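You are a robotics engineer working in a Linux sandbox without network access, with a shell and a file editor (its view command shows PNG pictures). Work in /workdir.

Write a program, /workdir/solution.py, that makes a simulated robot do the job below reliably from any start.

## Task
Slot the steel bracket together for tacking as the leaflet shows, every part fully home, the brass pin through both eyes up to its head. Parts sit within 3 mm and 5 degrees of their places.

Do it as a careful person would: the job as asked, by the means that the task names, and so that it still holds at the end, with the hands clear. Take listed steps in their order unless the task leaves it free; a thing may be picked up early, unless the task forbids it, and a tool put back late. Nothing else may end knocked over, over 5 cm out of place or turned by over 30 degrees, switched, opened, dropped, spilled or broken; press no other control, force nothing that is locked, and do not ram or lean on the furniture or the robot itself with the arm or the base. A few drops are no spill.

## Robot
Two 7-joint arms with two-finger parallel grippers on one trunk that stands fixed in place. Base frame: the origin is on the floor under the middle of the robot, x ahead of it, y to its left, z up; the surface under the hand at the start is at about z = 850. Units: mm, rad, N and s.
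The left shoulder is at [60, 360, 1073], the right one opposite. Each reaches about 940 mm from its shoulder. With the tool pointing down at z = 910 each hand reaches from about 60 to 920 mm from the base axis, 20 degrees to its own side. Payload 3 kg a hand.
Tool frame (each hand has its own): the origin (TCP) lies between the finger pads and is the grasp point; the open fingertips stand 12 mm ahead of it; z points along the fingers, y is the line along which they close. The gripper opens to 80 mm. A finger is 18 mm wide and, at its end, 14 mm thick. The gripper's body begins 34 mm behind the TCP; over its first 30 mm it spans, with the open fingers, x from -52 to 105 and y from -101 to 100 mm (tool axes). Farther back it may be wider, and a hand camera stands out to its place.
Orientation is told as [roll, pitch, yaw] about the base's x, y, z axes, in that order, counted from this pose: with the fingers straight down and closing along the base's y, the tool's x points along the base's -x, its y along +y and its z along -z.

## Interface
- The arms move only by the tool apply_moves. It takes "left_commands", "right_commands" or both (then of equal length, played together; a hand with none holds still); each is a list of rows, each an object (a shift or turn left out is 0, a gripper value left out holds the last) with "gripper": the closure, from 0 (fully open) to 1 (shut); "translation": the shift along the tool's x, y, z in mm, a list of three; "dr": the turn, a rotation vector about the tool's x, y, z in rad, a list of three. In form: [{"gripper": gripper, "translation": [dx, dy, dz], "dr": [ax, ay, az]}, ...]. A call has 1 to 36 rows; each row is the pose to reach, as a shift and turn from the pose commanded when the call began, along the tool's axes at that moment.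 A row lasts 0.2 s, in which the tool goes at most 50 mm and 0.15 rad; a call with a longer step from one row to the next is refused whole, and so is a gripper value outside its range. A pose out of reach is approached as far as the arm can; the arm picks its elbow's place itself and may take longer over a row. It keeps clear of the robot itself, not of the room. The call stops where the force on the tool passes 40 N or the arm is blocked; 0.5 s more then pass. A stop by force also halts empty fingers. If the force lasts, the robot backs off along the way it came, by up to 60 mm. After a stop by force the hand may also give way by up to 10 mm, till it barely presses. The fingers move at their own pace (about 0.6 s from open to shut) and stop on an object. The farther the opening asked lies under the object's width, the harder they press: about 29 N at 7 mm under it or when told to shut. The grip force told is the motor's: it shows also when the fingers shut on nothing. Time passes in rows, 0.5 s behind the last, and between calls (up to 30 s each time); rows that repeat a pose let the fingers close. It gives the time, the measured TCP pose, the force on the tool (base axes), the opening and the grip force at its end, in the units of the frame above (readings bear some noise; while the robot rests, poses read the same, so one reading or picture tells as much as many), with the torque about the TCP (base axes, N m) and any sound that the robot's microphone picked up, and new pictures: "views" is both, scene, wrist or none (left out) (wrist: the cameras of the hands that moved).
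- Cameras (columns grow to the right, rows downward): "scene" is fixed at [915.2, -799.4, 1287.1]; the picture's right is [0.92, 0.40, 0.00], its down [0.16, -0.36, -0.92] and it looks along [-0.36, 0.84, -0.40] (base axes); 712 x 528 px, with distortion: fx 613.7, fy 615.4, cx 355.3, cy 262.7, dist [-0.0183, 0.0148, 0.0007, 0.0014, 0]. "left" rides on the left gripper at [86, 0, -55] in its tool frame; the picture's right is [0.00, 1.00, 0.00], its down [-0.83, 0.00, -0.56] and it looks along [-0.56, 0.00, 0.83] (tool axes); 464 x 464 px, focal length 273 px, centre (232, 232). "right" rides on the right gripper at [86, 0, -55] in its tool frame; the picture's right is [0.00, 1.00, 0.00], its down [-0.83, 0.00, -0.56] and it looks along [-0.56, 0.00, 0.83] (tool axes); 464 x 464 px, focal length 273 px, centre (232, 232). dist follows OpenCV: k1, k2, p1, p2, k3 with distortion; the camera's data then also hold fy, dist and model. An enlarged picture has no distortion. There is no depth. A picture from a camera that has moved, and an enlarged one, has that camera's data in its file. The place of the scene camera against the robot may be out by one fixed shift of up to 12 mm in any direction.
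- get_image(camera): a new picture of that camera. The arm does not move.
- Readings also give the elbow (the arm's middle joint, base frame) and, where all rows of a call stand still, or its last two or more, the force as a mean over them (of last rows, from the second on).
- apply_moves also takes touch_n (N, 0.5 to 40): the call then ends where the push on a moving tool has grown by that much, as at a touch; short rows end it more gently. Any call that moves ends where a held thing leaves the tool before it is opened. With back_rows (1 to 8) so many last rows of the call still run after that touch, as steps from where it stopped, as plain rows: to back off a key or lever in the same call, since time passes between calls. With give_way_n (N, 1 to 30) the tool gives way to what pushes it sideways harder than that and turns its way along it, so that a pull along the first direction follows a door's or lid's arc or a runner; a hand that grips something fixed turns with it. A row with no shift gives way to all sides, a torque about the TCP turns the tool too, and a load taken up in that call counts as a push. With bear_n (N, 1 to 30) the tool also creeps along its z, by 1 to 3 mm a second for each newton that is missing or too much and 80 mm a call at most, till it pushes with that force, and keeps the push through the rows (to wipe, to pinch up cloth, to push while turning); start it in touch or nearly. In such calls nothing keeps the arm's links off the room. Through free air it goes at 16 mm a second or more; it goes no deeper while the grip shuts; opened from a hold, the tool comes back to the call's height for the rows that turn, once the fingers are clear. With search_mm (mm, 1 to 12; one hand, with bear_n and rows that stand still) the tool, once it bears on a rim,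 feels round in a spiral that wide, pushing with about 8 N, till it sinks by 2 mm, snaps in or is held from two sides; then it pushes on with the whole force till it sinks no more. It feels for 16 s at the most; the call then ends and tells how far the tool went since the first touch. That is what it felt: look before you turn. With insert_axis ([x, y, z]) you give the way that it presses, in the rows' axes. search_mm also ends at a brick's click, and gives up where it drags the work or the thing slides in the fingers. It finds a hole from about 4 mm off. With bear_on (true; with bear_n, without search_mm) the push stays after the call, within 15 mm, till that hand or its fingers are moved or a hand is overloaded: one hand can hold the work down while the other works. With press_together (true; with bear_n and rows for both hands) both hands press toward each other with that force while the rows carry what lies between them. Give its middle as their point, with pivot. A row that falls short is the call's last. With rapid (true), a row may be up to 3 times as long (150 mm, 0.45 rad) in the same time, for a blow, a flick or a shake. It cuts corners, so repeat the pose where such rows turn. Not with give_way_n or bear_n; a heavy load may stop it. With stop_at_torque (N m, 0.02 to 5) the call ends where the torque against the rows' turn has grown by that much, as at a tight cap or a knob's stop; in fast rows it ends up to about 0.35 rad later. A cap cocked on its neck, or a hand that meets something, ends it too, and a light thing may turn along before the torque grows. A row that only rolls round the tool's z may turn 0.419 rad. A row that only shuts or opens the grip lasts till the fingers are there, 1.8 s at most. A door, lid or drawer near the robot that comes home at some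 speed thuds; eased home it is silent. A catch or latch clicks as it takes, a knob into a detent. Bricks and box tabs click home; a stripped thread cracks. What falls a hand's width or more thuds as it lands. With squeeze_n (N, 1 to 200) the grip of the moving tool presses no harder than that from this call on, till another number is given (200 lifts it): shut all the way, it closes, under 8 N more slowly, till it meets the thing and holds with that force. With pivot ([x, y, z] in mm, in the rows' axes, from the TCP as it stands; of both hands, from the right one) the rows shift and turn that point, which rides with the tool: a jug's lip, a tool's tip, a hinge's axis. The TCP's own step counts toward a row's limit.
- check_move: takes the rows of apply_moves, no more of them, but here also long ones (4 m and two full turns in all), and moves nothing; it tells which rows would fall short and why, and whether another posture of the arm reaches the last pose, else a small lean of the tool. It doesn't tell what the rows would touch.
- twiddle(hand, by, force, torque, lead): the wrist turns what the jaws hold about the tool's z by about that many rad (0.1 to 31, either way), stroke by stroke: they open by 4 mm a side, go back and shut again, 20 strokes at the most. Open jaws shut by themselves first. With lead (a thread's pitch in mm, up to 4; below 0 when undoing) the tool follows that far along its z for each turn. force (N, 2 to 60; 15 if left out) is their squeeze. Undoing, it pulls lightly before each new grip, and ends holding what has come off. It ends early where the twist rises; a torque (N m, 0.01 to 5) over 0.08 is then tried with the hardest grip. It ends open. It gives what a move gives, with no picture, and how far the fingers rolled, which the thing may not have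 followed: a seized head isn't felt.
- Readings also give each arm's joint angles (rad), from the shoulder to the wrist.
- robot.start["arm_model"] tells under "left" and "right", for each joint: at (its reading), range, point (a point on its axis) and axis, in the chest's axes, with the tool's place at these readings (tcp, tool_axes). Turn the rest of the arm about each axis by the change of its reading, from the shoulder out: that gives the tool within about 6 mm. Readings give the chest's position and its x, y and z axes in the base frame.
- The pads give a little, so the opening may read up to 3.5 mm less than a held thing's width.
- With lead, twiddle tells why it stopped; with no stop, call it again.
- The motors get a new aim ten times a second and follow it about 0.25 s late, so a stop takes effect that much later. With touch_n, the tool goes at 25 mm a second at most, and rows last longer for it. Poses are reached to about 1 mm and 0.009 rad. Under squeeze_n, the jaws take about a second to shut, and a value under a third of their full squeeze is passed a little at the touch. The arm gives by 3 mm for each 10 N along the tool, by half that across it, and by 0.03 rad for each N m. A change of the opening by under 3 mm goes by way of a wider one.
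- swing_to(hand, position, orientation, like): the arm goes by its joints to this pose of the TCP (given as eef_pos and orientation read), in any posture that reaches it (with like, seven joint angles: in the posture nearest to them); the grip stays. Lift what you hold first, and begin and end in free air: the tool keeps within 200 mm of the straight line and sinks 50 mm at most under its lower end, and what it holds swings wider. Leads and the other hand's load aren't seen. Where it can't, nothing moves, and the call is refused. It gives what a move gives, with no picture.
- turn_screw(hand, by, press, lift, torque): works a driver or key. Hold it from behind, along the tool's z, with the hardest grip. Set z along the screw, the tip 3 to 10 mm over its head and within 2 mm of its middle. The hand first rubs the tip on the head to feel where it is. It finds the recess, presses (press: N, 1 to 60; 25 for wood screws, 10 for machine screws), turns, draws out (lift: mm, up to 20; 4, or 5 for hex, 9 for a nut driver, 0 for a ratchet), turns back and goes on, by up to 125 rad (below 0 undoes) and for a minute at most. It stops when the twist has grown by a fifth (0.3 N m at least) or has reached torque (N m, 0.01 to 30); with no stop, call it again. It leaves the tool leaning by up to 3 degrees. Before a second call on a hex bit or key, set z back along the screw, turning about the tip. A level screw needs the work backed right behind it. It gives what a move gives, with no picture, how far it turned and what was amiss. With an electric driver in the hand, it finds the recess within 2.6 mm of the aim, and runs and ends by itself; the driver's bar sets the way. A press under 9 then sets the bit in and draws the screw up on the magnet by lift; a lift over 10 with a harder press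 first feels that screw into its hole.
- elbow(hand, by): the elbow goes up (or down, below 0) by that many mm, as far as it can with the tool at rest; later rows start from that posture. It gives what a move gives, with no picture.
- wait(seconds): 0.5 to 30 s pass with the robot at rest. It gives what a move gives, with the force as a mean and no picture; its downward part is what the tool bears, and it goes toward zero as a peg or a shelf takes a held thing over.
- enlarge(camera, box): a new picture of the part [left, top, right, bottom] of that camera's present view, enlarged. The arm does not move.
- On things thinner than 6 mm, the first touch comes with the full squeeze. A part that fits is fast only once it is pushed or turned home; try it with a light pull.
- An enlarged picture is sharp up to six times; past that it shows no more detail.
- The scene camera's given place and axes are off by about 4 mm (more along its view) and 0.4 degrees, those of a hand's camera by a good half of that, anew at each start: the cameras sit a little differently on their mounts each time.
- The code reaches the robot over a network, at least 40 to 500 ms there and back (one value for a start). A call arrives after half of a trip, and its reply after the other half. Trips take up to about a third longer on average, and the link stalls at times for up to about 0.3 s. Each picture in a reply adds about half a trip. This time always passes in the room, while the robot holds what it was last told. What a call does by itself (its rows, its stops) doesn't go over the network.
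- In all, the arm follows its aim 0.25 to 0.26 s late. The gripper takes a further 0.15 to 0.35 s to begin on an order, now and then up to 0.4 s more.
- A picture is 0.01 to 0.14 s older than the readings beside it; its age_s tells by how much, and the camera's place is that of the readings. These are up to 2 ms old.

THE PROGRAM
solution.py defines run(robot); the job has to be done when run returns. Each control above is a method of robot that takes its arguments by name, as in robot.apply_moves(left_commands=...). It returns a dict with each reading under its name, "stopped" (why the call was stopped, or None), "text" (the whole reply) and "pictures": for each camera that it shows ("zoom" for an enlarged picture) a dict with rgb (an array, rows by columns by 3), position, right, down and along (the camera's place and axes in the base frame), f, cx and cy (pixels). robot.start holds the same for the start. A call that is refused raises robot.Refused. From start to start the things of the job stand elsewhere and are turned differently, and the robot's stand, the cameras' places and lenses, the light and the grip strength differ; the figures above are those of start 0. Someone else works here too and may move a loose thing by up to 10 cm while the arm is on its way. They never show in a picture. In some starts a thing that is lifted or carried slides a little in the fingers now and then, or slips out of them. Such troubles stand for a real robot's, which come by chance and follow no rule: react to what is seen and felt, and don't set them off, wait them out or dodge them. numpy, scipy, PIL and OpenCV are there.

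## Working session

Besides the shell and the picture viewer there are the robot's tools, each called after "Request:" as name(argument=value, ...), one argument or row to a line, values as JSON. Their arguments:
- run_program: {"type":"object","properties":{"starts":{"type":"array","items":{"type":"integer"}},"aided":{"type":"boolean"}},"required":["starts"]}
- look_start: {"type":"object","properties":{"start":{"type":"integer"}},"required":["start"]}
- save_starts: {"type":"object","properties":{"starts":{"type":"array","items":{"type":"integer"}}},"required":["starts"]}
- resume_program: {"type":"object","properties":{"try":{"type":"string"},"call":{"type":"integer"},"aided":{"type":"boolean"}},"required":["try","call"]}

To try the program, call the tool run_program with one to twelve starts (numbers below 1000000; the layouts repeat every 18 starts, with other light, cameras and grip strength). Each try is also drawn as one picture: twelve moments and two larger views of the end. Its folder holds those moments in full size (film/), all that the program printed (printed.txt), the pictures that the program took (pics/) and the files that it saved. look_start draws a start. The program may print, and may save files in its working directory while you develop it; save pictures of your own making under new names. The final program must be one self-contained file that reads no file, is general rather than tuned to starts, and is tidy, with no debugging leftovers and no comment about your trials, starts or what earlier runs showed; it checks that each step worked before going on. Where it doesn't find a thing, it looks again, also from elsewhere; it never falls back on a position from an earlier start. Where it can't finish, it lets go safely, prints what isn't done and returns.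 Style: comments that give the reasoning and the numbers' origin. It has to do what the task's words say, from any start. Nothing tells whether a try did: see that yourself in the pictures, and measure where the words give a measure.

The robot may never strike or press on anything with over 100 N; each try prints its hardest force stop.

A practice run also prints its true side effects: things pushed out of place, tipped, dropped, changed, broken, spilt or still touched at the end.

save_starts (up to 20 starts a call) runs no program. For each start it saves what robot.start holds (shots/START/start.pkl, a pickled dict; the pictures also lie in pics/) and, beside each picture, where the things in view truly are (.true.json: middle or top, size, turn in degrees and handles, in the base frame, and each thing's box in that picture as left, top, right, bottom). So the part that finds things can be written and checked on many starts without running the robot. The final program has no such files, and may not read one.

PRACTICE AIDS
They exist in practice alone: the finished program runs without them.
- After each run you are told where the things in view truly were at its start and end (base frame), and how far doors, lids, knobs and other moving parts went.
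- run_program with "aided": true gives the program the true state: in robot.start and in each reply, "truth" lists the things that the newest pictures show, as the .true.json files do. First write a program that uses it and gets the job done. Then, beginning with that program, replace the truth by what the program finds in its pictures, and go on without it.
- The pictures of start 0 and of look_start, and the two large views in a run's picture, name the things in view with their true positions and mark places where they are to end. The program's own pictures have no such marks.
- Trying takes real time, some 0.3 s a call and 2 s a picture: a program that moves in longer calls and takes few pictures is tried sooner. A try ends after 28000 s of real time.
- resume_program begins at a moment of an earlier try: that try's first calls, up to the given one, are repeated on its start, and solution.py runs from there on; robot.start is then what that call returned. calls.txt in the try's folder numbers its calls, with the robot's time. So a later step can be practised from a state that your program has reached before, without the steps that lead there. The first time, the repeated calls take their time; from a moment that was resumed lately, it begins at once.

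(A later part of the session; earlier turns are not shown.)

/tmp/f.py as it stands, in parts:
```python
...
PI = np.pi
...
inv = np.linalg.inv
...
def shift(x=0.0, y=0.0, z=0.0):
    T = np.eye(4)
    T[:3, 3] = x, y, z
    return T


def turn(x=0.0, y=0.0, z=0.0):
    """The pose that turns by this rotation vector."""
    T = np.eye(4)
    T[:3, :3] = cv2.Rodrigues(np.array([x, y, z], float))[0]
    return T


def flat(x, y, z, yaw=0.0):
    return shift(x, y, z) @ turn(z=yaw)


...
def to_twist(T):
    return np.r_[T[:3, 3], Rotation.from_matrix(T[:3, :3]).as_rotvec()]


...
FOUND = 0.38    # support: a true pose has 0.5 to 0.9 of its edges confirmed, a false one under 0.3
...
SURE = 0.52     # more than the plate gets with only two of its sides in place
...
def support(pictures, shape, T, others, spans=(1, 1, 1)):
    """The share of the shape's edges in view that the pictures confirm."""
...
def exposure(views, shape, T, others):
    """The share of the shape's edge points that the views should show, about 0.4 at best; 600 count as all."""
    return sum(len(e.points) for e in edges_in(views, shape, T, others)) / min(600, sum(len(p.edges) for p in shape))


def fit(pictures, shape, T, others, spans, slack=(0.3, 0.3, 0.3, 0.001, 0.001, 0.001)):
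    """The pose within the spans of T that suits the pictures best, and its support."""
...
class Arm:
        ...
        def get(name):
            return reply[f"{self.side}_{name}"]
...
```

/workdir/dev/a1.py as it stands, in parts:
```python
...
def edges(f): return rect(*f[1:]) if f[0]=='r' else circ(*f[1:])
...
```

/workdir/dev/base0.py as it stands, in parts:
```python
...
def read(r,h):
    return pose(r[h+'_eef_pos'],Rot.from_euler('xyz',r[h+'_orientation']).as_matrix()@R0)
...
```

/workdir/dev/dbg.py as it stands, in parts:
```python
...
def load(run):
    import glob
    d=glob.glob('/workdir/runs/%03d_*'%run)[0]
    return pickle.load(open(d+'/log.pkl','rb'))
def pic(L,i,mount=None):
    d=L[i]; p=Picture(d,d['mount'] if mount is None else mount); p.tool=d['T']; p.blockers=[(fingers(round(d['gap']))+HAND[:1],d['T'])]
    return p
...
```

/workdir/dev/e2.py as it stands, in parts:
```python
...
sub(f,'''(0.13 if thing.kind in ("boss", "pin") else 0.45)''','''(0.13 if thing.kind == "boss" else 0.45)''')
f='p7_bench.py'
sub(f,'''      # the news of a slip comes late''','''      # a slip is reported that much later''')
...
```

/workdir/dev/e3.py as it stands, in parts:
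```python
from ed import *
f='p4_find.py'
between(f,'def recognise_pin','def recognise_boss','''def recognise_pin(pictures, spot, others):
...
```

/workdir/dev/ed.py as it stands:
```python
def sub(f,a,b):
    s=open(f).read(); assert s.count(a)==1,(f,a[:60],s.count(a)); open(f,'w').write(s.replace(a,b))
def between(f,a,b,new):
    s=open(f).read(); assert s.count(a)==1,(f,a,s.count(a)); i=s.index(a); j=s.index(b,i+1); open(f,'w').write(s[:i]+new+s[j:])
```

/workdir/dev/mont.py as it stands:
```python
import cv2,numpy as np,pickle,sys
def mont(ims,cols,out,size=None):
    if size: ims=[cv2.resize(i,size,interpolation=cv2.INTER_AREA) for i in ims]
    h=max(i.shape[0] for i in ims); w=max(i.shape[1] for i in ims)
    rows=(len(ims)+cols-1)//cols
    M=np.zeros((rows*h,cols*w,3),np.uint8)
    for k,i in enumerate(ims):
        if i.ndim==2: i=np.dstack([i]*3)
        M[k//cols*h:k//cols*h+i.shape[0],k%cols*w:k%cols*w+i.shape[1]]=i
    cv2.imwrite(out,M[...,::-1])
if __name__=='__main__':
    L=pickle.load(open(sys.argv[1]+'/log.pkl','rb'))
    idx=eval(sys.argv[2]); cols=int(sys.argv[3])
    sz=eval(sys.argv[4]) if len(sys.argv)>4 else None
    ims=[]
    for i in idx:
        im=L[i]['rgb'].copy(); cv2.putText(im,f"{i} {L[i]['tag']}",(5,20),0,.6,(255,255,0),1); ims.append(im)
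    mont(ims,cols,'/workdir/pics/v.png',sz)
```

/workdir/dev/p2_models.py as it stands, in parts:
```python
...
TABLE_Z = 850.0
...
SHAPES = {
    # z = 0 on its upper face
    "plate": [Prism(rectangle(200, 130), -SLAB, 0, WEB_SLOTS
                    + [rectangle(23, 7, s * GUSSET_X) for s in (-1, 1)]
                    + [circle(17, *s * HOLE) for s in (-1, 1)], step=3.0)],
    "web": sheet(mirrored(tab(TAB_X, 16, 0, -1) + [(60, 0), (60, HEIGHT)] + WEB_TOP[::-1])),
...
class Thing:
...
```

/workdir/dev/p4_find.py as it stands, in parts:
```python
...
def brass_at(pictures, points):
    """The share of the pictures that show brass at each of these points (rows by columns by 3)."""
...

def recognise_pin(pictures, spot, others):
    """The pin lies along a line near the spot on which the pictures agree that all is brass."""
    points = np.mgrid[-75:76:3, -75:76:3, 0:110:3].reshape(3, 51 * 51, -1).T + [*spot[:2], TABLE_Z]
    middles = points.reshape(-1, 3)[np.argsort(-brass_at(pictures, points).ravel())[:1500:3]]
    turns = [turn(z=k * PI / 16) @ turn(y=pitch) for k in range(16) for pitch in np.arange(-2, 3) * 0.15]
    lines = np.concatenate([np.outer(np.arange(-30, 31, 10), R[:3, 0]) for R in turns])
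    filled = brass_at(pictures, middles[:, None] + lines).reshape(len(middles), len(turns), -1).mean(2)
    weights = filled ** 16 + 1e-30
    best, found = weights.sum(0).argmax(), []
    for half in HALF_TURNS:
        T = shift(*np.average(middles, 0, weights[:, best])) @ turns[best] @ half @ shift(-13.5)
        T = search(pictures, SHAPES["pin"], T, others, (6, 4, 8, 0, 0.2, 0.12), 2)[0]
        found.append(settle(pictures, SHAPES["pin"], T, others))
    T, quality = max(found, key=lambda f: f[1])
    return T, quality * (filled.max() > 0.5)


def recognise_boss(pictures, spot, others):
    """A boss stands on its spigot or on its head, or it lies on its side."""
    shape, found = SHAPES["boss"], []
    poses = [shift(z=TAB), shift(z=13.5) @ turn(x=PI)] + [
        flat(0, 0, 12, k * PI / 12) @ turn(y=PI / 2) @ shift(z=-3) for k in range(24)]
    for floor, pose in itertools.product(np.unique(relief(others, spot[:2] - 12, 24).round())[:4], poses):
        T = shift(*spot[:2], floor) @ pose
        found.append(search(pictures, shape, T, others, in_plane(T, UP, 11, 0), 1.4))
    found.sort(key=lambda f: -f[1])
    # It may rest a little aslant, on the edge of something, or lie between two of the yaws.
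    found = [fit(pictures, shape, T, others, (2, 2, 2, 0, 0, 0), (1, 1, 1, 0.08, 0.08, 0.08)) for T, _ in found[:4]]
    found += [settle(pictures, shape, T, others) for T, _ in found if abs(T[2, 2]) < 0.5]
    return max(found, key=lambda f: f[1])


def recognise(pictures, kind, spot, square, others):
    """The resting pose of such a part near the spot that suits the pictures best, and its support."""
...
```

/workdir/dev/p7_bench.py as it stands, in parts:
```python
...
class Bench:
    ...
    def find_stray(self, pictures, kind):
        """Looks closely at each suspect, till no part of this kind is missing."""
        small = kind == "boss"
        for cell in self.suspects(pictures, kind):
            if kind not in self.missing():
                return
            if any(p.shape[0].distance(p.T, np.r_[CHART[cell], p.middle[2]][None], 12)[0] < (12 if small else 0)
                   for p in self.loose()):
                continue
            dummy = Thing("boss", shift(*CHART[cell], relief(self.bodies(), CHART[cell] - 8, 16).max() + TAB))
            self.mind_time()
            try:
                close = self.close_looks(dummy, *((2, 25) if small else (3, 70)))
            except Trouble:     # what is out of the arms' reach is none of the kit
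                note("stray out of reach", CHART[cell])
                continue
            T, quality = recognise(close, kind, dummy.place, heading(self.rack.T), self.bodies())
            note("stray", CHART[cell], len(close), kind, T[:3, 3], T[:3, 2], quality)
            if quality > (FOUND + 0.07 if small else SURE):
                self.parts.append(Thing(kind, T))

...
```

View /workdir/pics/v.png

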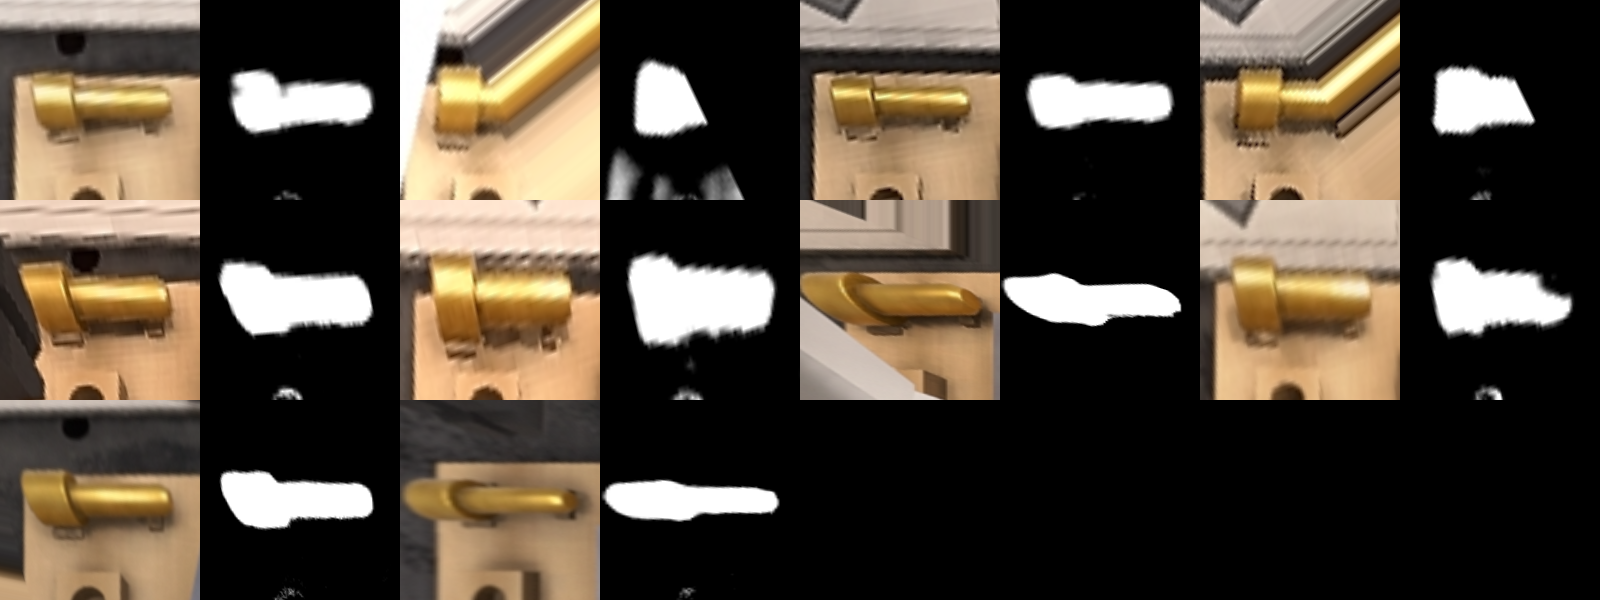

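```bash
cd /workdir/dev; cat > e9.py <<'E'
from ed import *
s=open('p4_find.py').read()
a=s.index('def recognise_pin'); b=s.index('def recognise_boss')
s=s[:a]+'''def recognise_pin(pictures, spot, others):
    """The pin lies where the pictures agree that all of its surface is brass."""
    pin = Thing("pin", np.eye(4))
    surface = pin.edges[::11] - pin.middle
    points = np.mgrid[-75:76:3, -75:76:3, 0:110:3].reshape(3, 51 * 51, -1).T + [*spot[:2], TABLE_Z]
    middles = points.reshape(-1, 3)[np.argsort(-brass_at(pictures, points).ravel())[:1500:5]]
    # A guess holds the middle, the pitch and the yaw. The best ones are varied by ever less.
    guesses = np.array([(*middle, 0, k * PI / 12) for middle in middles for k in range(24)])
    changes = np.array(list(itertools.product((0, -1, 1), repeat=5))) * [1, 1, 1, 0.04, 0.04]
    for spread in (4, 3, 2.2, 1.6, 1.1, 0.7, 0):
        turns = Rotation.from_euler("yz", guesses[:, 3:]).as_matrix()
        filled = brass_at(pictures, surface @ turns.transpose(0, 2, 1) + guesses[:, None, :3]).mean(1)
        best = guesses[np.argsort(-filled)[:20]]
        guesses = (best[:, None] + spread * changes).reshape(-1, 5)
    x, y, z, pitch, yaw = best[np.abs(best[:, 4] - best[0, 4]) < 0.5].mean(0)
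    T = flat(x, y, z, yaw) @ turn(y=pitch) @ shift(*-pin.middle)
    T, quality = fit(pictures, pin.shape, T, others, (2, 2, 2, 0, 0.05, 0.05))
    return T, max(quality, filled.max()) * (filled.max() > 0.6)


'''+s[b:]
open('p4_find.py','w').write(s)
E
python3 e9.py; cat > h5.py <<'E'
from dbg import *
import time
rng=np.random.default_rng(1)
print(len(Thing('pin',np.eye(4)).edges))
for n,ps,T0,B in pickle.load(open('pins.pkl','rb')):
    P=[pic(ps,j) for j in range(len(ps))]; t0=time.time(); B=[(SHAPES[k],T) for k,T in B]; pin=Thing('pin',T0)
    T,q=recognise(P,'pin',pin.middle+rng.uniform(-40,40,3),0,B); print(n,[round(exposure([p],*pin.body,B),2) for p in P],to_twist(inv(T0)@T),round(q,2),round(support(P,pin.shape,T,B),2),'%.1fs'%(time.time()-t0),flush=True)
E
python3 h5.py
```

```text
1056
110 [0.22, 0.1, 0.21] [ 0.425 -6.178 -5.89   0.108  0.458 -0.54 ] 0.84 0.32 1.5s
110 [0.04, 0.21, 0.19] [ 0.334  0.823  0.747  0.04   0.254 -0.377] 0.63 0.34 1.1s
63 [0.22, 0.14, 0.21] [ 0.177 -0.955 -0.591  0.107  0.446 -0.4  ] 0.9 0.28 1.3s
64 [0.22, 0.17, 0.21] [ 1.509  0.795  1.364  0.011  0.093 -0.074] 0.92 0.23 1.3s
018_start20/ [0.21, 0.2] [ 1.164 -3.935 -1.633  0.017 -0.103  0.177] 0.95 0.32 0.9s
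018_start39/ [0.23, 0.22, 0.22] [-0.443  0.942  0.957  0.004 -0.05   0.038] 0.93 0.38 1.3s
018_start45/ [0.23, 0.21, 0.18] [ 2.188 -1.195 -0.784  0.012 -0.155  0.154] 0.87 0.28 1.3s
018_start48/ [0.21, 0.23, 0.16] [-0.     0.683 -0.747  0.004 -0.07   0.067] 0.89 0.39 1.3s
027_start129 [0.23, 0.0, 0.21] [ 1.648  0.197  0.81  -0.001  0.015  0.002] 0.89 0.46 1.2s
```

```bash
cd /workdir/dev; cat > e9.py <<'E'
from ed import *
sub('p4_find.py','''    surface = pin.edges[::11] - pin.middle
''','''    surface = pin.edges[::11] - pin.middle
    halo = surface * (1.2, 1.6, 1.6)
''')
sub('p4_find.py','''        filled = brass_at(pictures, surface @ turns.transpose(0, 2, 1) + guesses[:, None, :3]).mean(1)
        best = guesses[np.argsort(-filled)[:20]]
''','''        filled, spilled = (brass_at(pictures, shell @ turns.transpose(0, 2, 1) + guesses[:, None, :3]).mean(1)
                           for shell in (surface, halo))
        best = guesses[np.argsort(0.7 * spilled - filled)[:20]]
''')
sub('p4_find.py','all of its surface is brass."""','all of its surface is brass, and nothing around it."""')
E
python3 e9.py; python3 h5.py
```

```text
1056
110 [0.22, 0.1, 0.21] [-0.248 -4.42  -3.358  0.092  0.408 -0.551] 0.83 0.36 2.1s
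110 [0.04, 0.21, 0.19] [ 0.827  2.408  1.827  0.011  0.082 -0.104] 0.63 0.37 2.0s
63 [0.22, 0.14, 0.21] [ 0.674 -1.218 -1.086  0.012 -0.084  0.077] 0.86 0.34 2.1s
64 [0.22, 0.17, 0.21] [ 0.918 -0.326  0.338  0.003 -0.019  0.02 ] 0.92 0.24 2.0s
018_start20/ [0.21, 0.2] [ 1.243 -2.048 -0.64   0.008 -0.064  0.098] 0.95 0.36 1.5s
018_start39/ [0.23, 0.22, 0.22] [-0.475  0.934  0.998  0.001 -0.026  0.015] 0.93 0.39 2.0s
018_start45/ [0.23, 0.21, 0.18] [ 1.975 -1.117 -0.712  0.008 -0.126  0.127] 0.87 0.29 1.9s
018_start48/ [0.21, 0.23, 0.16] [ 0.637  1.404 -0.041  0.001 -0.008  0.001] 0.89 0.47 1.7s
027_start129 [0.23, 0.0, 0.21] [ 1.657  0.194  0.82  -0.001  0.015  0.003] 0.89 0.46 1.5s
```

```bash
cd /workdir/dev; cat > e9.py <<'E'
from ed import *
sub('p4_find.py','''    return T, max(quality, filled.max()) * (filled.max() > 0.6)''','''    return T, max(quality, FOUND) if filled.max() > 0.6 else 0.0''')
sub('p7_bench.py','''            if quality > (FOUND + 0.07 if small else SURE):''','''            if quality >= {"boss": FOUND + 0.07, "pin": FOUND}.get(kind, SURE):''')
E
python3 e9.py; python3 final.py /tmp/f.py; python3 - <<'E'
import ast,re,collections
s=open('/tmp/f.py').read(); t=ast.parse(s)
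names=collections.Counter(re.findall(r'[A-Za-z_]\w*',s))
defs=[n.name for n in ast.walk(t) if isinstance(n,(ast.FunctionDef,ast.ClassDef))]
print('unused defs',[d for d in defs if names[d]<2])
for n in t.body:
    if isinstance(n,ast.Assign):
        for x in ast.walk(n.targets[0]):
            if isinstance(x,ast.Name) and names[x.id]<2: print('unused const',x.id)
    if isinstance(n,(ast.Import,ast.ImportFrom)):
        for a in n.names:
            if names[a.asname or a.name]<2: print('unused import',a.name)
for f in ast.walk(t):
    if isinstance(f,ast.FunctionDef):
        st={x.id for x in ast.walk(f) if isinstance(x,ast.Name) and isinstance(x.ctx,ast.Store)}|{a.arg for a in f.args.args}
        ld={x.id for x in ast.walk(f) if isinstance(x,ast.Name) and isinstance(x.ctx,ast.Load)}
        u=st-ld-{'_','self'}
        if u: print(f.name,u)
at=collections.Counter(x.attr for x in ast.walk(t) if isinstance(x,ast.Attribute) and isinstance(x.ctx,ast.Load))
print({x.attr for x in ast.walk(t) if isinstance(x,ast.Attribute) and isinstance(x.ctx,ast.Store) and not at[x.attr]})
print(max(map(len,s.splitlines())),len(s.splitlines()),sum(len(l)>120 for l in s.splitlines()))
E
cat final.py; grep -n -i "trial\|start \|runs\|debug\|note\|DEV\|try\b" /tmp/f.py | grep -v "try:" | head -20
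```

```text
2329 lines; longest 127
unused defs ['__call__']
blinds {'arm'}
lower {'stopped'}
slide_pin {'stopped'}
tow {'stopped'}
relay_pin {'kind'}
set()
127 2329 4
# builds the final file: the parts without the development notes
import ast,glob,sys
src=''.join(open(f).read() for f in sorted(glob.glob('/workdir/dev/p[0-9]_*.py'))); lines=src.split('\n'); drop=set()
for n in ast.walk(ast.parse(src)):
    if isinstance(n,ast.Expr) and isinstance(n.value,ast.Call) and getattr(n.value.func,'id','')=='note': drop|=set(range(n.lineno-1,n.end_lineno))
out='\n'.join(l for i,l in enumerate(lines) if i not in drop and not l.endswith('# DEV')).rstrip()+'\n'
assert 'note(' not in out; compile(out,'s','exec'); open(sys.argv[1] if len(sys.argv)>1 else '/workdir/solution.py','w').write(out); print(out.count('\n'),'lines; longest',max(map(len,out.split('\n'))))
858:        start = robot.start
973:        """Poses through the waypoints, with a gentle start and end to each leg."""
1021:        """Notes that the jaws have shut on the part as planned; they square it up to themselves."""
1188:    for hold, symmetry in itertools.product(holds, SYMMETRIES[thing.kind]):
1189:        turned = thing.T @ symmetry
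1338:    start = stances[..., 0] + spin * points
1341:        track.append(np.stack([start + ways * k / steps - spin * points, spin], -1))
1346:    """The open hand's pose at the start of a leg, for the plate at this pose.
1370:    errors = [to_twist(inv(home @ symmetry) @ part.T) for symmetry in SYMMETRIES[part.kind]]
1706:        """Looks for the part near its pose from three sides, and notes whether it is in a seat or is missing."""
1916:        turned = min((seat @ symmetry for symmetry in SYMMETRIES[part.kind]),
2080:                    self.arms, boss, [lying @ symmetry for symmetry in SYMMETRIES["boss"]], self.things(boss),
2129:        symmetry = inv(first.goal) @ second.turned
2131:        self.travel(taker, part.T @ symmetry @ inv(second.grip) @ shift(z=-90), gap=opening(SHEET), rest=3)
2138:        turned = part.T @ symmetry
2237:        seats = [(seat, seat @ symmetry) for seat in self.free_seats(kind) for symmetry in SYMMETRIES[kind]]
```

```bash
cd /workdir/dev; cat p5_arm.py; sed -n 1,40p p1_geom.py
```

```text
# ---------------------------------------------------------------------------
# The arms.
# ---------------------------------------------------------------------------
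DOWN = np.diag([-1.0, 1.0, -1.0, 1.0])     # the tool at orientation [0, 0, 0]
FULL_GAP = 80.0
TIP = 12.0              # fingertips ahead of the TCP
LENS = shift(85.6, 0, -54.7) @ turn(y=-0.597) @ turn(z=PI / 2)     # the camera on the hand, nominally
STRETCH = 692.0         # shoulder to wrist: check_move finds the arm stretched at 695


def tool_down(x, y, z, yaw, lean=(0.0, 0.0)):
    """A tool pose. lean: the way that the fingers point off the vertical, its length in rad."""
    return shift(x, y, z) @ turn(lean[1], -lean[0]) @ turn(z=yaw) @ DOWN


@functools.lru_cache(maxsize=None)
def fingers(gap):
    """Both fingers in the tool frame: the pad, and the shank that slants outward behind it."""
    side = [(0, TIP), (0, -7), (9, -22), (9, -35), (26, -35), (26, -22), (14.5, -7), (14.5, TIP)]
    outline = np.array(side, float) + [gap / 2, 0]
    frame = np.array([[0, 0, 1, 0], [1, 0, 0, 0], [0, 1, 0, 0], [0, 0, 0, 1.0]])
    return [Prism(outline, -9, 9, frame=half @ frame, step=4.0) for half in HALF_TURNS]


# The rest of the hand, from the task's figures and side views: the body, the
# box on its back, the camera on its stalk, and the round flange.
HAND = [
    Prism([(19, -34), (-19, -34), (-27, -75), (-32, -130), (32, -130), (27, -75)], -101, 101,
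          frame=turn(x=PI / 2), step=8.0),
    block(26, 36, -82, -45, x=-40, step=8.0),
    Prism([(96, -50), (73, -67), (28, -88), (28, -100), (85, -87), (109, -70)], -14, 14,
          frame=turn(x=PI / 2), step=8.0),
    Prism(circle(110, n=12), -200, -105, step=25.0)]


class Trouble(Exception):
    """A step did not work; the message says how."""


class Stuck(Exception):
    """There is no point in trying again."""


class Arm:
    def __init__(self, robot, side):
        self.robot, self.side = robot, side
        start = robot.start
        self.shoulder = np.array(start["chest position"]) + (
            np.array(start["arm_model"][side]["point"][0]) @ np.array(start["chest axes"]))
        # The last joint's range is lopsided; this is its middle, as a turn from the arm's plane.
        self.mid_twist = 0.78 if side == "right" else -0.78
        self.mount = np.eye(4)
        self.calibrated = False
        self.part = None        # the thing in the fingers
        self.grip = None        # its pose in the tool frame
        self.width = None       # and its width between the pads
        self.bias = np.zeros(3)
        self._read(start)
        self.aim = self.pose    # rows count from the commanded pose, so it is kept here
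        self.lag = np.zeros(3)  # the way that it went in the last 0.7 s of a call that was cut short
        self._align(Picture(start["pictures"][side], self.mount), 1.0)

    def _read(self, reply):
        def get(name):
            return reply[f"{self.side}_{name}"]
        self.pose = shift(*(get("eef_pos") + self.bias))
        self.pose[:3, :3] = Rotation.from_euler("xyz", get("orientation")).as_matrix()
        self.pose = self.pose @ DOWN
        self.force = np.array(reply.get(f"{self.side}_mean force", get("wrist_force")), float)  # DEV
        self.gap, self.joints, self.time = float(get("finger_gap")), np.array(get("joint angles")), reply["time_s"]
        if self.part:
            self.part.T = self.pose @ self.grip

    def _align(self, picture, share):
        """The pose reading is about 1 mm out against the camera's place, which is the finer of the two."""
        tool = picture.given @ inv(LENS)
        change = share * (tool[:3, 3] - self.pose[:3, 3])
        self.bias, self.aim, self.pose = self.bias + change, shift(*change) @ self.aim, tool
        if self.part:
            self.part.T = self.pose @ self.grip

    # -- reach ---------------------------------------------------------------
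    def posture(self, T):
        """Wrist point, forearm direction, mm of stretch to spare, rad of twist to spare.

        Lengths are those of arm_model: upper arm 327, forearm 393, the wrist
        point 207 behind the TCP and 88 to the side. The elbow is taken to be up.
        """
        z = T[:3, 2]
        behind = T[:3, 3] - 207 * z
        wrist = behind - 88 * unit((behind - self.shoulder) * [1, 1, 0])
        for _ in range(2):
            span = norm(wrist - self.shoulder)
            out = (wrist - self.shoulder) / span
            bend = np.arccos(np.clip((393 ** 2 + span ** 2 - 327 ** 2) / (2 * 393 * span), -1, 1))
            forearm = np.cos(bend + 0.21) * out - np.sin(bend + 0.21) * unit(UP - out[2] * out)
            link = unit(forearm - (forearm @ z) * z)
            wrist = behind - 88 * link
        twist = np.arctan2(-link @ T[:3, 1], -link @ T[:3, 0])
        span = norm(wrist - self.shoulder)
        # Near the robot's own trunk, or with the tool in line with the forearm, it moves badly.
        cramped = min(span - 280, 600 * (0.96 - forearm @ z))
        return wrist, forearm, min(STRETCH - span, cramped), 2.65 - abs(wrap(twist - self.mid_twist))

    def reaches(self, *poses):
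        return all(min(self.posture(T)[2:]) >= 0 for T in poses)

    def bearing(self, point):
        """The angle of the level direction from the shoulder to the point."""
        return np.arctan2(point[1] - self.shoulder[1], point[0] - self.shoulder[0])

    def distance(self, points):
        return norm(np.asarray(points)[..., :2] - self.shoulder[:2], axis=-1)

    def drawn_in(self, T):
        """The pose, moved toward the shoulder as far as the arm's length asks."""
        for _ in range(3):
            wrist = self.posture(T)[0]
            excess = norm(wrist - self.shoulder) - STRETCH
            if excess <= 0:
                break
            T = shift(*-(excess + 1) * level(self.bearing(wrist))) @ T
        return T

    def coordinates(self, T):
        """Position, yaw and lean, with the yaw counted so that it never crosses the joint's stop."""
        z = T[:3, 2]
        lean = unit(z[:2]) * np.arccos(np.clip(-z[2], -1, 1))
        yaw = heading(inv(turn(lean[1], -lean[0])) @ T @ DOWN)
        middle = self.bearing(T[:3, 3] - 207 * z) + self.mid_twist
        return np.r_[T[:3, 3], middle + wrap(yaw - middle), lean]

    # -- moving --------------------------------------------------------------
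    def play(self, poses, gap=None, **options):
        """One call through these poses. Returns why it was stopped, or None."""
        rows = []
        for T in poses:
            twist = to_twist(inv(self.aim) @ T)
            rows.append({"translation": twist[:3].tolist(), "dr": twist[3:].tolist()})
        if gap is not None:
            rows[0]["gripper"] = float(np.clip(1 - gap / FULL_GAP, 0, 1))
        try:
            reply = self.robot.apply_moves(**{f"{self.side}_commands": rows}, **options)
        except self.robot.Refused as refusal:
            return f"refused: {refusal}"
        self._read(reply)
        self.reply = reply  # DEV
        places = np.array([T[:3, 3] for T in poses])
        row = norm(places - self.pose[:3, 3], axis=1).argmin()
        earlier = places[np.maximum([row - 4, row - 3], 0)].mean(0)
        self.lag = (places[row] - earlier) * (norm(places[row] - places[-1]) > 1)
        # The motors' aim moves in steps of 1 mm and 0.009 rad. Small differences are those
        # steps and are averaged; after a stop or a large difference the reading is the aim.
        error = to_twist(inv(poses[-1]) @ self.pose)
        share = np.full(6, 0.25)
        if norm(error[3:]) > 0.015:
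            share[:] = 1
        elif reply["stopped"] or "bear_n" in options or norm(error[:3]) > 2:
            share[:3] = 1
        self.aim = poses[-1] @ from_twist(share * error)
        return reply["stopped"]

    def path(self, waypoints, step):
        """Poses through the waypoints, with a gentle start and end to each leg."""
        poses, here = [], self.coordinates(self.aim)
        for T in waypoints:
            there = self.coordinates(T)
            d = there - here
            length = max(norm(d[:3]) / step, norm(d[3:]) / 0.13)
            count = int(np.ceil(length + 1)) if length > 0.5 else 1
            speeds = np.ones(count)
            speeds[[0, -1]] = 0.5
            for s in np.cumsum(speeds) / speeds.sum():
                c = here + s * d
                poses.append(tool_down(*c[:4], c[4:]))
            here = there
        return poses

    def move(self, *waypoints, step=40.0, rest=0, gap=None, **options):
        """Moves through the waypoints; `rest` more rows let the arm settle."""
        poses = self.path(waypoints, step)
        poses = [self.drawn_in(T) if step > 30 else T for T in poses[:-1]] + poses[-1:] * (1 + rest)
        for k in range(0, len(poses), 36):
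            stopped = self.play(poses[k:k + 36], gap, **options)
            if stopped and "left the tool" in stopped and not self.part:    # late news of a load already missed
                stopped = self.play(poses[k:k + 36], gap, **options)
            if stopped:
                return stopped
            if norm(self.pose[:3, 3] - poses[k:k + 36][-1][:3, 3]) > 15:
                return "the arm fell short"
        return None

    def wound_up(self):
        """Whether a joint that turns about the arm's length is at its stop, 2.86 rad in arm_model."""
        return np.abs(self.joints[[0, 2, 4]]).max() > 2.83

    def swing_back(self):
        """Goes by the joints into the first posture, at a height that leaves room for the swing's sag."""
        position, orientation, joints = (list(self.robot.start[f"{self.side}_{name}"])
                                         for name in ("eef_pos", "orientation", "joint angles"))
        position[2] = TABLE_Z + 330
        try:
            self._read(self.robot.swing_to(hand=self.side, position=position, orientation=orientation, like=joints))
        except self.robot.Refused as refusal:
            raise Trouble(f"the {self.side} arm cannot be unwound ({refusal})")
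        self.aim = self.pose

    def set_gap(self, gap):
        self.play([self.aim], gap)

    def hold(self, part, plan):
        """Notes that the jaws have shut on the part as planned; they square it up to themselves."""
        x, _, z, _, pitch, _ = to_twist(inv(self.pose) @ part.T @ inv(plan.grip))
        self.part, self.width, self.grip = part, plan.width, shift(x, 0, z) @ turn(y=pitch) @ plan.grip

    # -- looking -------------------------------------------------------------
    def view(self, T):
        """What the camera would show with the tool at T."""
        whole = self.robot.start["pictures"][self.side]
        blockers = [(fingers(round(self.gap)) + HAND[:1], T)]
        if self.part:
            blockers.append((self.part.shape, T @ self.grip))
        return View(T @ LENS, whole["f"], np.shape(whole["rgb"])[1::-1], self.mount, blockers)

    def picture(self, points=None):
        """A new picture; with points, enlarged as far as keeps them all in it."""
        view, box = self.view(self.pose), None
        if points is not None:
            size = view.size.min()
            uv = np.clip(view.project(points), 0, size)
            side = int(np.clip(np.ptp(uv, axis=0).max() + 24, size / 6, size))
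            corner = np.clip((uv.min(0) + uv.max(0) - side) / 2, 0, size - side).astype(int)
            if side < 0.9 * size:
                box = [int(v) for v in (*corner, *(corner + side))]
        if box:
            data = self.robot.enlarge(camera=self.side, box=box)["pictures"]["zoom"]
        else:
            data = self.robot.get_image(camera=self.side)["pictures"][self.side]
        picture = Picture(data, self.mount)
        self._align(picture, 0.5)
        picture.blockers = self.view(self.pose).blockers[:1]
        return picture

    def facing(self, point, distance, yaw, lean):
        """The tool pose that has the point in the middle of the picture."""
        R = tool_down(0, 0, 0, yaw, lean)
        return shift(*(point - apply(R @ LENS, [0, 0, distance]))) @ R


"""Slots the steel bracket together as its leaflet shows.

The steps: two webs into the foot plate, three ribs across them, two gussets, two bosses, the
deck, two lugs, and the pin through the lugs' eyes.

Everything is found with the hand cameras, by fitting the edges of solid models to the pictures.
A part is measured where it lies, again in the fingers together with its seat, lowered till it
touches, and looked at once more after it is let go. If the plate is out of reach it is first slid
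nearer, and bosses that are in the way are moved. When a part slips or something has been moved,
the table is surveyed anew; a sheet that has fallen over is stood up by passing it between the hands.
"""
import collections
import contextlib
import copy
import functools
import itertools

import cv2
import numpy as np
from scipy.optimize import least_squares
from scipy.spatial.transform import Rotation

# ---------------------------------------------------------------------------
# Poses: 4 x 4 matrices, mm and rad.
# ---------------------------------------------------------------------------
PI = np.pi
UP = np.array([0.0, 0.0, 1.0])
inv = np.linalg.inv
norm = np.linalg.norm


def unit(v):
    return np.asarray(v, float) / max(norm(v), 1e-9)


def wrap(angle, period=2 * PI):
    return (angle + period / 2) % period - period / 2


def shift(x=0.0, y=0.0, z=0.0):
```

```bash
cd /workdir/dev; cat p6_plan.py
```

```text
# ---------------------------------------------------------------------------
# Planning: which arm takes a part, and how.
# ---------------------------------------------------------------------------
ROOMY = 20.0        # more room than this is not measured


@functools.lru_cache(maxsize=None)
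def hand_points(gap):
    return np.vstack([prism.edges[:, :3] for prism in fingers(gap) + HAND])


class Room:
    """Tells how near the hand and the wrist come to these things and to the table."""

    def __init__(self, things, table=True):
        self.floor = TABLE_Z if table else -np.inf
        self.solids = [(prism, thing.T, apply(thing.T, prism.edges[:, :3]))
                       for thing in things for prism in thing.shape]
        self.low = np.reshape([edges.min(0) for _, _, edges in self.solids], (-1, 3))
        self.high = np.reshape([edges.max(0) for _, _, edges in self.solids], (-1, 3))
        self.known = {}

    def __call__(self, arm, T, gap):
        wrist, forearm = arm.posture(T)[:2]
        # The wrist and the forearm are taken as balls of 62 mm radius.
        balls = np.vstack([wrist - np.outer([0, 60, 120, 180], forearm), apply(T, [0, 0, -207])])
        pieces = [(apply(T, piece.edges[:, :3]), 0, piece) for piece in fingers(round(gap)) + HAND]
        room = ROOMY
        for points, radius, piece in pieces + [(balls, 62, None)]:
            columns = points.T.copy()
            low, high = columns.min(1) - radius, columns.max(1) + radius
            room = min(room, low[2] - self.floor)
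            for k in np.flatnonzero(((self.low < high + room) & (self.high > low - room)).all(1)):
                prism, pose, edges = self.solids[k]
                room = min(room, prism.distance(pose, points, room + radius).min() - radius)
                if piece:
                    room = min(room, piece.distance(T, edges, room).min())
        return room

    def blinds(self, arm, T):
        """Whether something stands between the hand's camera and its TCP."""
        eye = (T @ LENS)[:3, 3]
        return any(prism.hides(pose, eye, T[None, :3, 3])[0]
                   for (prism, pose, _), top in zip(self.solids, self.high[:, 2]) if top > T[2, 3])

    def strain(self, arm, T, gap):
        """The cost of going straight down to this tool pose; infinite if it cannot be done."""
        key = (arm.side, gap, (np.round(T, 2) + 0.0).tobytes())
            stretch, twist = np.min([arm.posture(raised(T, h))[2:] for h in (0, 80)], axis=0)
            spare = self(arm, T, gap) if min(stretch, twist) >= 0 else 0
            if spare > 1:
                spare = min(spare, *(self(arm, raised(T, h), gap) for h in (15, 35, 60)))
            self.known[key] = np.inf if spare <= 1 else (
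                12 * max(0, 1 / spare - 1 / 7) + 0.1 * max(0, 20 - stretch) + 6 * max(0, 0.3 - twist)
                + 20 * self.blinds(arm, T))

    def taking(self, arm, T, width):
        """The cost of taking a part of this width at the tool pose: the jaws must also be free to shut."""
        cost = self.strain(arm, T, opening(width))
        return cost if cost < np.inf and self(arm, T, width) > 1 else np.inf


# A hold: the TCP's place in the part's frame with y along the jaws' closing line, the width
# between the pads, a cost that ranks the holds of one kind, and by how many degrees the hand
# may swing about the closing line.
Hold = collections.namedtuple("Hold", "frame width cost swing", defaults=[175])
HOLDS = {
    # The pads end 12 mm under the TCP and are flat up to 7 mm above it. The high holds are
    # for when a neighbour has fallen against the part.
    "web": [Hold(shift(z=39), SHEET, 0), Hold(shift(z=50), SHEET, 60, 0)],
    "rib": [Hold(shift(z=38), SHEET, 0), Hold(shift(z=51), SHEET, 60, 0)],
    # No finger fits between a gusset and the webs, so it is held beyond their ends.
    "gusset": [Hold(flat(7, 0, 23, yaw), SHEET, 0) for yaw in (0, PI)],
    "lug": [Hold(shift(z=35), SHEET, 0), Hold(shift(z=43), SHEET, 60, 0)],
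    # Off its middle, so that the fingertips pass between two ribs; higher if it lies on the table.
    "deck": [Hold(shift(x, 0, 7), 56, 0) for x in (-15, 15)]
    + [Hold(shift(x, 0, z), 56, 2 * z - 20 + abs(x) / 5) for x in (0, -15, 15) for z in (13.5, 15.5)],
    # A leaning hand needs a higher hold; those beside the axis suit a boss on its side or its head.
    "boss": [Hold(shift(z=14), 24, 0), Hold(shift(z=17.5), 24, 3)]
    + [Hold(shift(x, 0, z), 24, 6) for x in (-5, 5) for z in (10.5, -3)],
    # By the head, best with the point toward the camera.
    "pin": [Hold(flat(-12, 0, z, yaw), 20, cost + 2 * z) for yaw, cost in ((PI, 0), (0, 35)) for z in (2, 4.5)],
}
PIN_BY_ITS_ENDS = [Hold(flat(13.5, 0, z, yaw), 67, z - 5) for z in (5, 7.5) for yaw in (-PI / 2, PI / 2)]
BOSS_BY_ITS_ENDS = [Hold(shift(z=3) @ turn(x=side * PI / 2) @ shift(z=5), 21, 3) for side in (-1, 1)]


def by_edges(x, z, closing, width):
    """Holds on two edges of a lying sheet, closing along its z (0) or x (PI / 2). At a depth of
    10.5 the fingertips stay 1.5 mm above what it lies on."""
    return [Hold(shift(x, 0, z) @ turn(x=face * PI / 2) @ turn(z=closing + flip) @ shift(z=depth), width, depth, 0)
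            for face in (-1, 1) for flip in (0, PI) for depth in (4, 10.5, 11.5)]


def by_faces(*points):
    return [Hold(flat(x, 0, z, yaw), SHEET, 2 * k) for k, (x, z) in enumerate(points) for yaw in (0, PI)]


# A sheet that has fallen is taken as it lies or stands, and passed on to be held along its top.
FALLEN_HOLDS = {
    "web": by_edges(0, 25, 0, 50) + by_edges(TAB_X, 25, 0, 65) + by_edges(-TAB_X, 25, 0, 65)
    + by_faces((46, 36), (30, 10)),
    "rib": by_edges(0, 25, 0, 50) + by_edges(6, 25, 0, 50) + by_edges(-6, 25, 0, 50) + by_faces((36, 12), (0, 12)),
    "gusset": by_edges(1, 9, PI / 2, 40) + by_faces((4, 16), (-6, 4), (-8, 28)),
    "lug": by_edges(0, 11, PI / 2, 40) + by_faces((0, 30), (0, 6)),
    "deck": HOLDS["deck"],
}
TOP_HOLDS = {"web": by_faces((20, 40), (32, 40), (44, 40)), "rib": by_faces((14, 40), (22, 36), (32, 24)),
             "gusset": by_faces((-2, 28), (-8, 35)), "lug": by_faces((0, 35), (0, 39))}
Plan = collections.namedtuple("Plan", "cost arm turned grip width goal")
Solid = collections.namedtuple("Solid", "shape T")
STEEPEST = 0.9      # at a greater lean the hand's back would be on the table
APART = 3.0         # the least room between the two hands when they pass a part


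def opening(width):
    """The gap for going down round a part: 8 mm to spare on each side."""
    return min(width + 16, FULL_GAP)


def lean_of(T):
    return np.arccos(np.clip(-T[2, 2], -1, 1))


def takes(thing, holds):
    """The ways to hold the thing, the best first: cost, its pose, the tool's pose in its frame, width."""
    found = []
    for hold, symmetry in itertools.product(holds, SYMMETRIES[thing.kind]):
        turned = thing.T @ symmetry
        for pitch in np.radians(np.arange(-hold.swing, hold.swing + 1, 5)):
            tool = hold.frame @ turn(y=pitch) @ DOWN
            T = turned @ tool
            # The hand comes straight down, so the jaws' line may slope only as far as their spare room allows.
            if lean_of(T) < STEEPEST and abs(T[2, 1]) < (0.13 if thing.kind == "boss" else 0.45):
                found.append((hold.cost + 15 * lean_of(T), turned, tool, hold.width))
    return sorted(found, key=lambda take: take[0])


def plan_transfer(arms, thing, goals, obstacles, holds=None):
    """The easiest way to bring the thing to one of the goals (poses), or None."""
    room, best = Room(obstacles), Plan(np.inf, *[None] * 5)
    for base, turned, tool, width in takes(thing, holds or HOLDS[thing.kind]):
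        if base >= best.cost:
            break
        for arm in arms:
            take = turned @ tool
            cost = base + 0.5 * (not arm.calibrated) + room.taking(arm, take, width)
            for goal in goals if cost < best.cost else []:
                put = goal @ tool
                if lean_of(put) < STEEPEST:
                    total = cost + 5 * lean_of(put) + 0.5 * abs(arm.coordinates(put)[3] - arm.coordinates(take)[3])
                    if total < best.cost:
                        total += room.strain(arm, put, width + 10)
                    if total < best.cost:
                        best = Plan(total, arm, turned, inv(tool), width, goal)
    return best if best.arm else None


def meeting(giver, giving, taking, spot, yaw):
    """The part's pose at which two tools (given in its frame) form a V over the spot, each on its own side."""
    across, down = unit(giving[:3, 2] - taking[:3, 2]), unit(giving[:3, 2] + taking[:3, 2])
    onward = level(yaw - np.sign(giver.shoulder[1]) * PI / 2)
    R = np.eye(4)
    R[:3, :3] = np.c_[onward, -UP, np.cross(onward, -UP)] @ np.c_[across, down, np.cross(across, down)].T
    return shift(*spot) @ R @ shift(*-giving[:3, 3])


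def plan_lifts(arms, thing, room):
    """The ways to get hold of a fallen part, the easiest first."""
    plans = [Plan(base + room.taking(arm, turned @ tool, width), arm, turned, inv(tool), width, None)
             for base, turned, tool, width in takes(thing, FALLEN_HOLDS[thing.kind])[:60] for arm in arms]
    return sorted((plan for plan in plans if plan.cost < np.inf), key=lambda plan: plan.cost)


def pushing_poses(part, ahead):
    """Poses of the shut hand just behind a lying part and square to its edge, from which a push
    in this direction passes through the part's middle, so that it slides without turning."""
    prism = part.shape[0]
    normal = (part.T @ prism.frame)[:3, 2]
    rim, outward = apply(part.T, prism.edges[:, :3]) - part.middle, prism.edges[:, 9:12] @ part.T[:3, :3].T
    rim -= np.outer(rim @ normal, normal)
    # The fingertips hold without slipping up to 0.6 rad off the edge's normal.
    facing = np.flatnonzero((outward @ ahead < -np.cos(0.6)) & (np.abs(np.cross(rim, ahead)[:, 2]) < 7))
    if not len(facing):
        return
    k = facing[np.argmin(rim[facing] @ ahead)]
    back = unit(outward[k] * [1, 1, 0])
    contact = part.middle + ahead * (rim[k] @ back) / (ahead @ back) + rim[k, 2] * UP
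    across = np.cross(UP, back)
    for quarter, lean in itertools.product(range(4), (0 * back, 0.3 * back, -0.3 * back, 0.2 * across, -0.2 * across)):
        R = tool_down(0, 0, 0, np.arctan2(back[1], back[0]) + quarter * PI / 2, lean)
        tips = apply(R, hand_points(0))
        lowest = tips[:, 2].min()
        front = (tips[tips[:, 2] < lowest + 8] @ back).min()
        # They reach down to 1.8 mm above a sheet's underside, or farther where it overhangs.
        for depth in (1.2, 5):
            yield shift(*contact + (3 - front) * back - (lowest + depth) * UP) @ R


def plan_handover(arms, thing, goals, obstacles, spot):
    """How one hand takes a fallen sheet and passes it to the other over the spot, which brings it
    upright to one of the goals: a Plan for each hand, or None."""
    room = Room(obstacles)
    seconds = takes(Thing(thing.kind, np.eye(4)), TOP_HOLDS[thing.kind])
    for first in plan_lifts(arms, thing, room)[:12]:
        giver, giving = first.arm, inv(first.grip)
        taker = next(arm for arm in arms if arm is not giver)
        for (cost, turned, tool, width), yaw in itertools.product(seconds, (0, 0.5, -0.5)):
            taking = turned @ tool
            # Each hand leans by half the angle between them.
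            if not np.cos(2 * STEEPEST) < giving[:3, 2] @ taking[:3, 2] < 0.7:
                continue
            T = meeting(giver, giving, taking, spot, yaw)
            poses = [[T @ pose @ shift(z=-back) for back in (0, 25, 90)] for pose in (giving, taking)]
            if not (giver.reaches(*poses[0]) and taker.reaches(*poses[1])):
                continue
            other = Room([Solid(fingers(opening(first.width)) + fingers(first.width) + HAND, poses[0][0])])
            if (all(other(taker, pose, opening(width)) > APART for pose in poses[1])
                    and min(room(giver, poses[0][0], first.width), room(taker, poses[1][0], width)) >= ROOMY):
                strain, goal = min(((room.strain(taker, goal @ tool, width + 10), goal) for goal in goals),
                                   key=lambda option: option[0])
                if strain < np.inf:
                    return first._replace(goal=T), Plan(cost + strain, taker, T @ turned, inv(tool), width, goal)
    return None


# ---------------------------------------------------------------------------
# The plate is often too far off for upright hands. It is too wide to grip, so it
# is slid: both fingertips rake it by an edge, or one hooks into a hole and tows it.
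# On the table a point is a complex number, and a stance is a pair of them: a middle
# and a unit turn.
# ---------------------------------------------------------------------------
EASY_REACH = 750.0      # from the shoulder; an upright hand gets to 765 at carrying height


def point_of(v):
    return v[0] + 1j * v[1]


def stance_of(T):
    return np.array([point_of(T[:2, 3]), np.exp(1j * heading(T))])


def pose_of(stance, z):
    return flat(stance[0].real, stance[0].imag, z, np.angle(stance[1]))


def placed(stances, points):
    """Where these points of a body lie, in each of its stances."""
    return stances[..., :1] + stances[..., 1:] * np.asarray(points)


def outside(stances, points, half=(100, 65)):
    """How far the points lie outside a rectangle (the plate) in these stances."""
    local = (points - stances[..., 0]) / stances[..., 1]
    x, y = np.abs(local.real) - half[0], np.abs(local.imag) - half[1]
    return np.hypot(np.maximum(x, 0), np.maximum(y, 0)) + np.minimum(np.maximum(x, y), 0)


PLATE_RIM = np.concatenate([np.linspace(point_of(a), point_of(b), 6, endpoint=False) for a, b in zip(
    rectangle(200, 130), np.roll(rectangle(200, 130), -1, 0))])


# The legs: the point that is drawn and its way, both in the plate's frame, and 1 for a hook.
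# A rake keeps the plate straight within a quarter radian of the edge's normal. A hook creeps
# out over some 200 mm, and would jackknife the plate if it pushed.
LEGS = np.array(
    [(edge, -edge / abs(edge) * length * np.exp(1j * off), 0)
     for edge in (100, -100, 65j, -65j) for length in (40, 90, 150) for off in (-0.25, 0, 0.25)]
    + [(hole, hole / abs(hole) * length * np.exp(1j * off), 1)
       for hole in (point_of(HOLE), -point_of(HOLE)) for length in (50, 100) for off in np.arange(-6, 7) * 0.3])


def towed(stances, legs, steps=6):
    """The plate's stances along a leg. Hooked, it trails like a cart on a shaft of 165 mm, as measured."""
    spin, track = stances[..., 1], []
    points, ways, hooks = legs[..., 0], legs[..., 1] * spin, legs[..., 2].real
    start = stances[..., 0] + spin * points
    for k in range(1, steps + 1):
        spin = spin * np.exp(1j * hooks * (ways / steps / (spin * points) * np.abs(points)).imag / 165)
        track.append(np.stack([start + ways * k / steps - spin * points, spin], -1))
    return np.stack(track, -2)


def towing_pose(plate, leg, off, lean, flip, roll):
    """The open hand's pose at the start of a leg, for the plate at this pose.

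    It leans against the way; off turns it from there, flip puts its camera on the upper side.
    """
    point, way, hooks = leg
    against = np.angle(-way if hooks else point) + off
    R = tool_down(0, 0, 0, against + flip, lean * level(against)) @ turn(x=roll)
    corners = apply(R, [[x, y, TIP] for x in (-9, 9) for y in (-47.25, 47.25)])
    lowest = corners[corners[:, 2] < corners[:, 2].min() + 0.1].mean(0)
    # A hook's tip slants, so it starts 2 mm short of the hole's middle; a rake starts 8 mm behind the edge.
    aside = -2 * level(against) if hooks else 8 * level(against) + (2.8 - SLAB) * UP
    return plate @ shift(point.real, point.imag) @ shift(*(aside - lowest)) @ R
```

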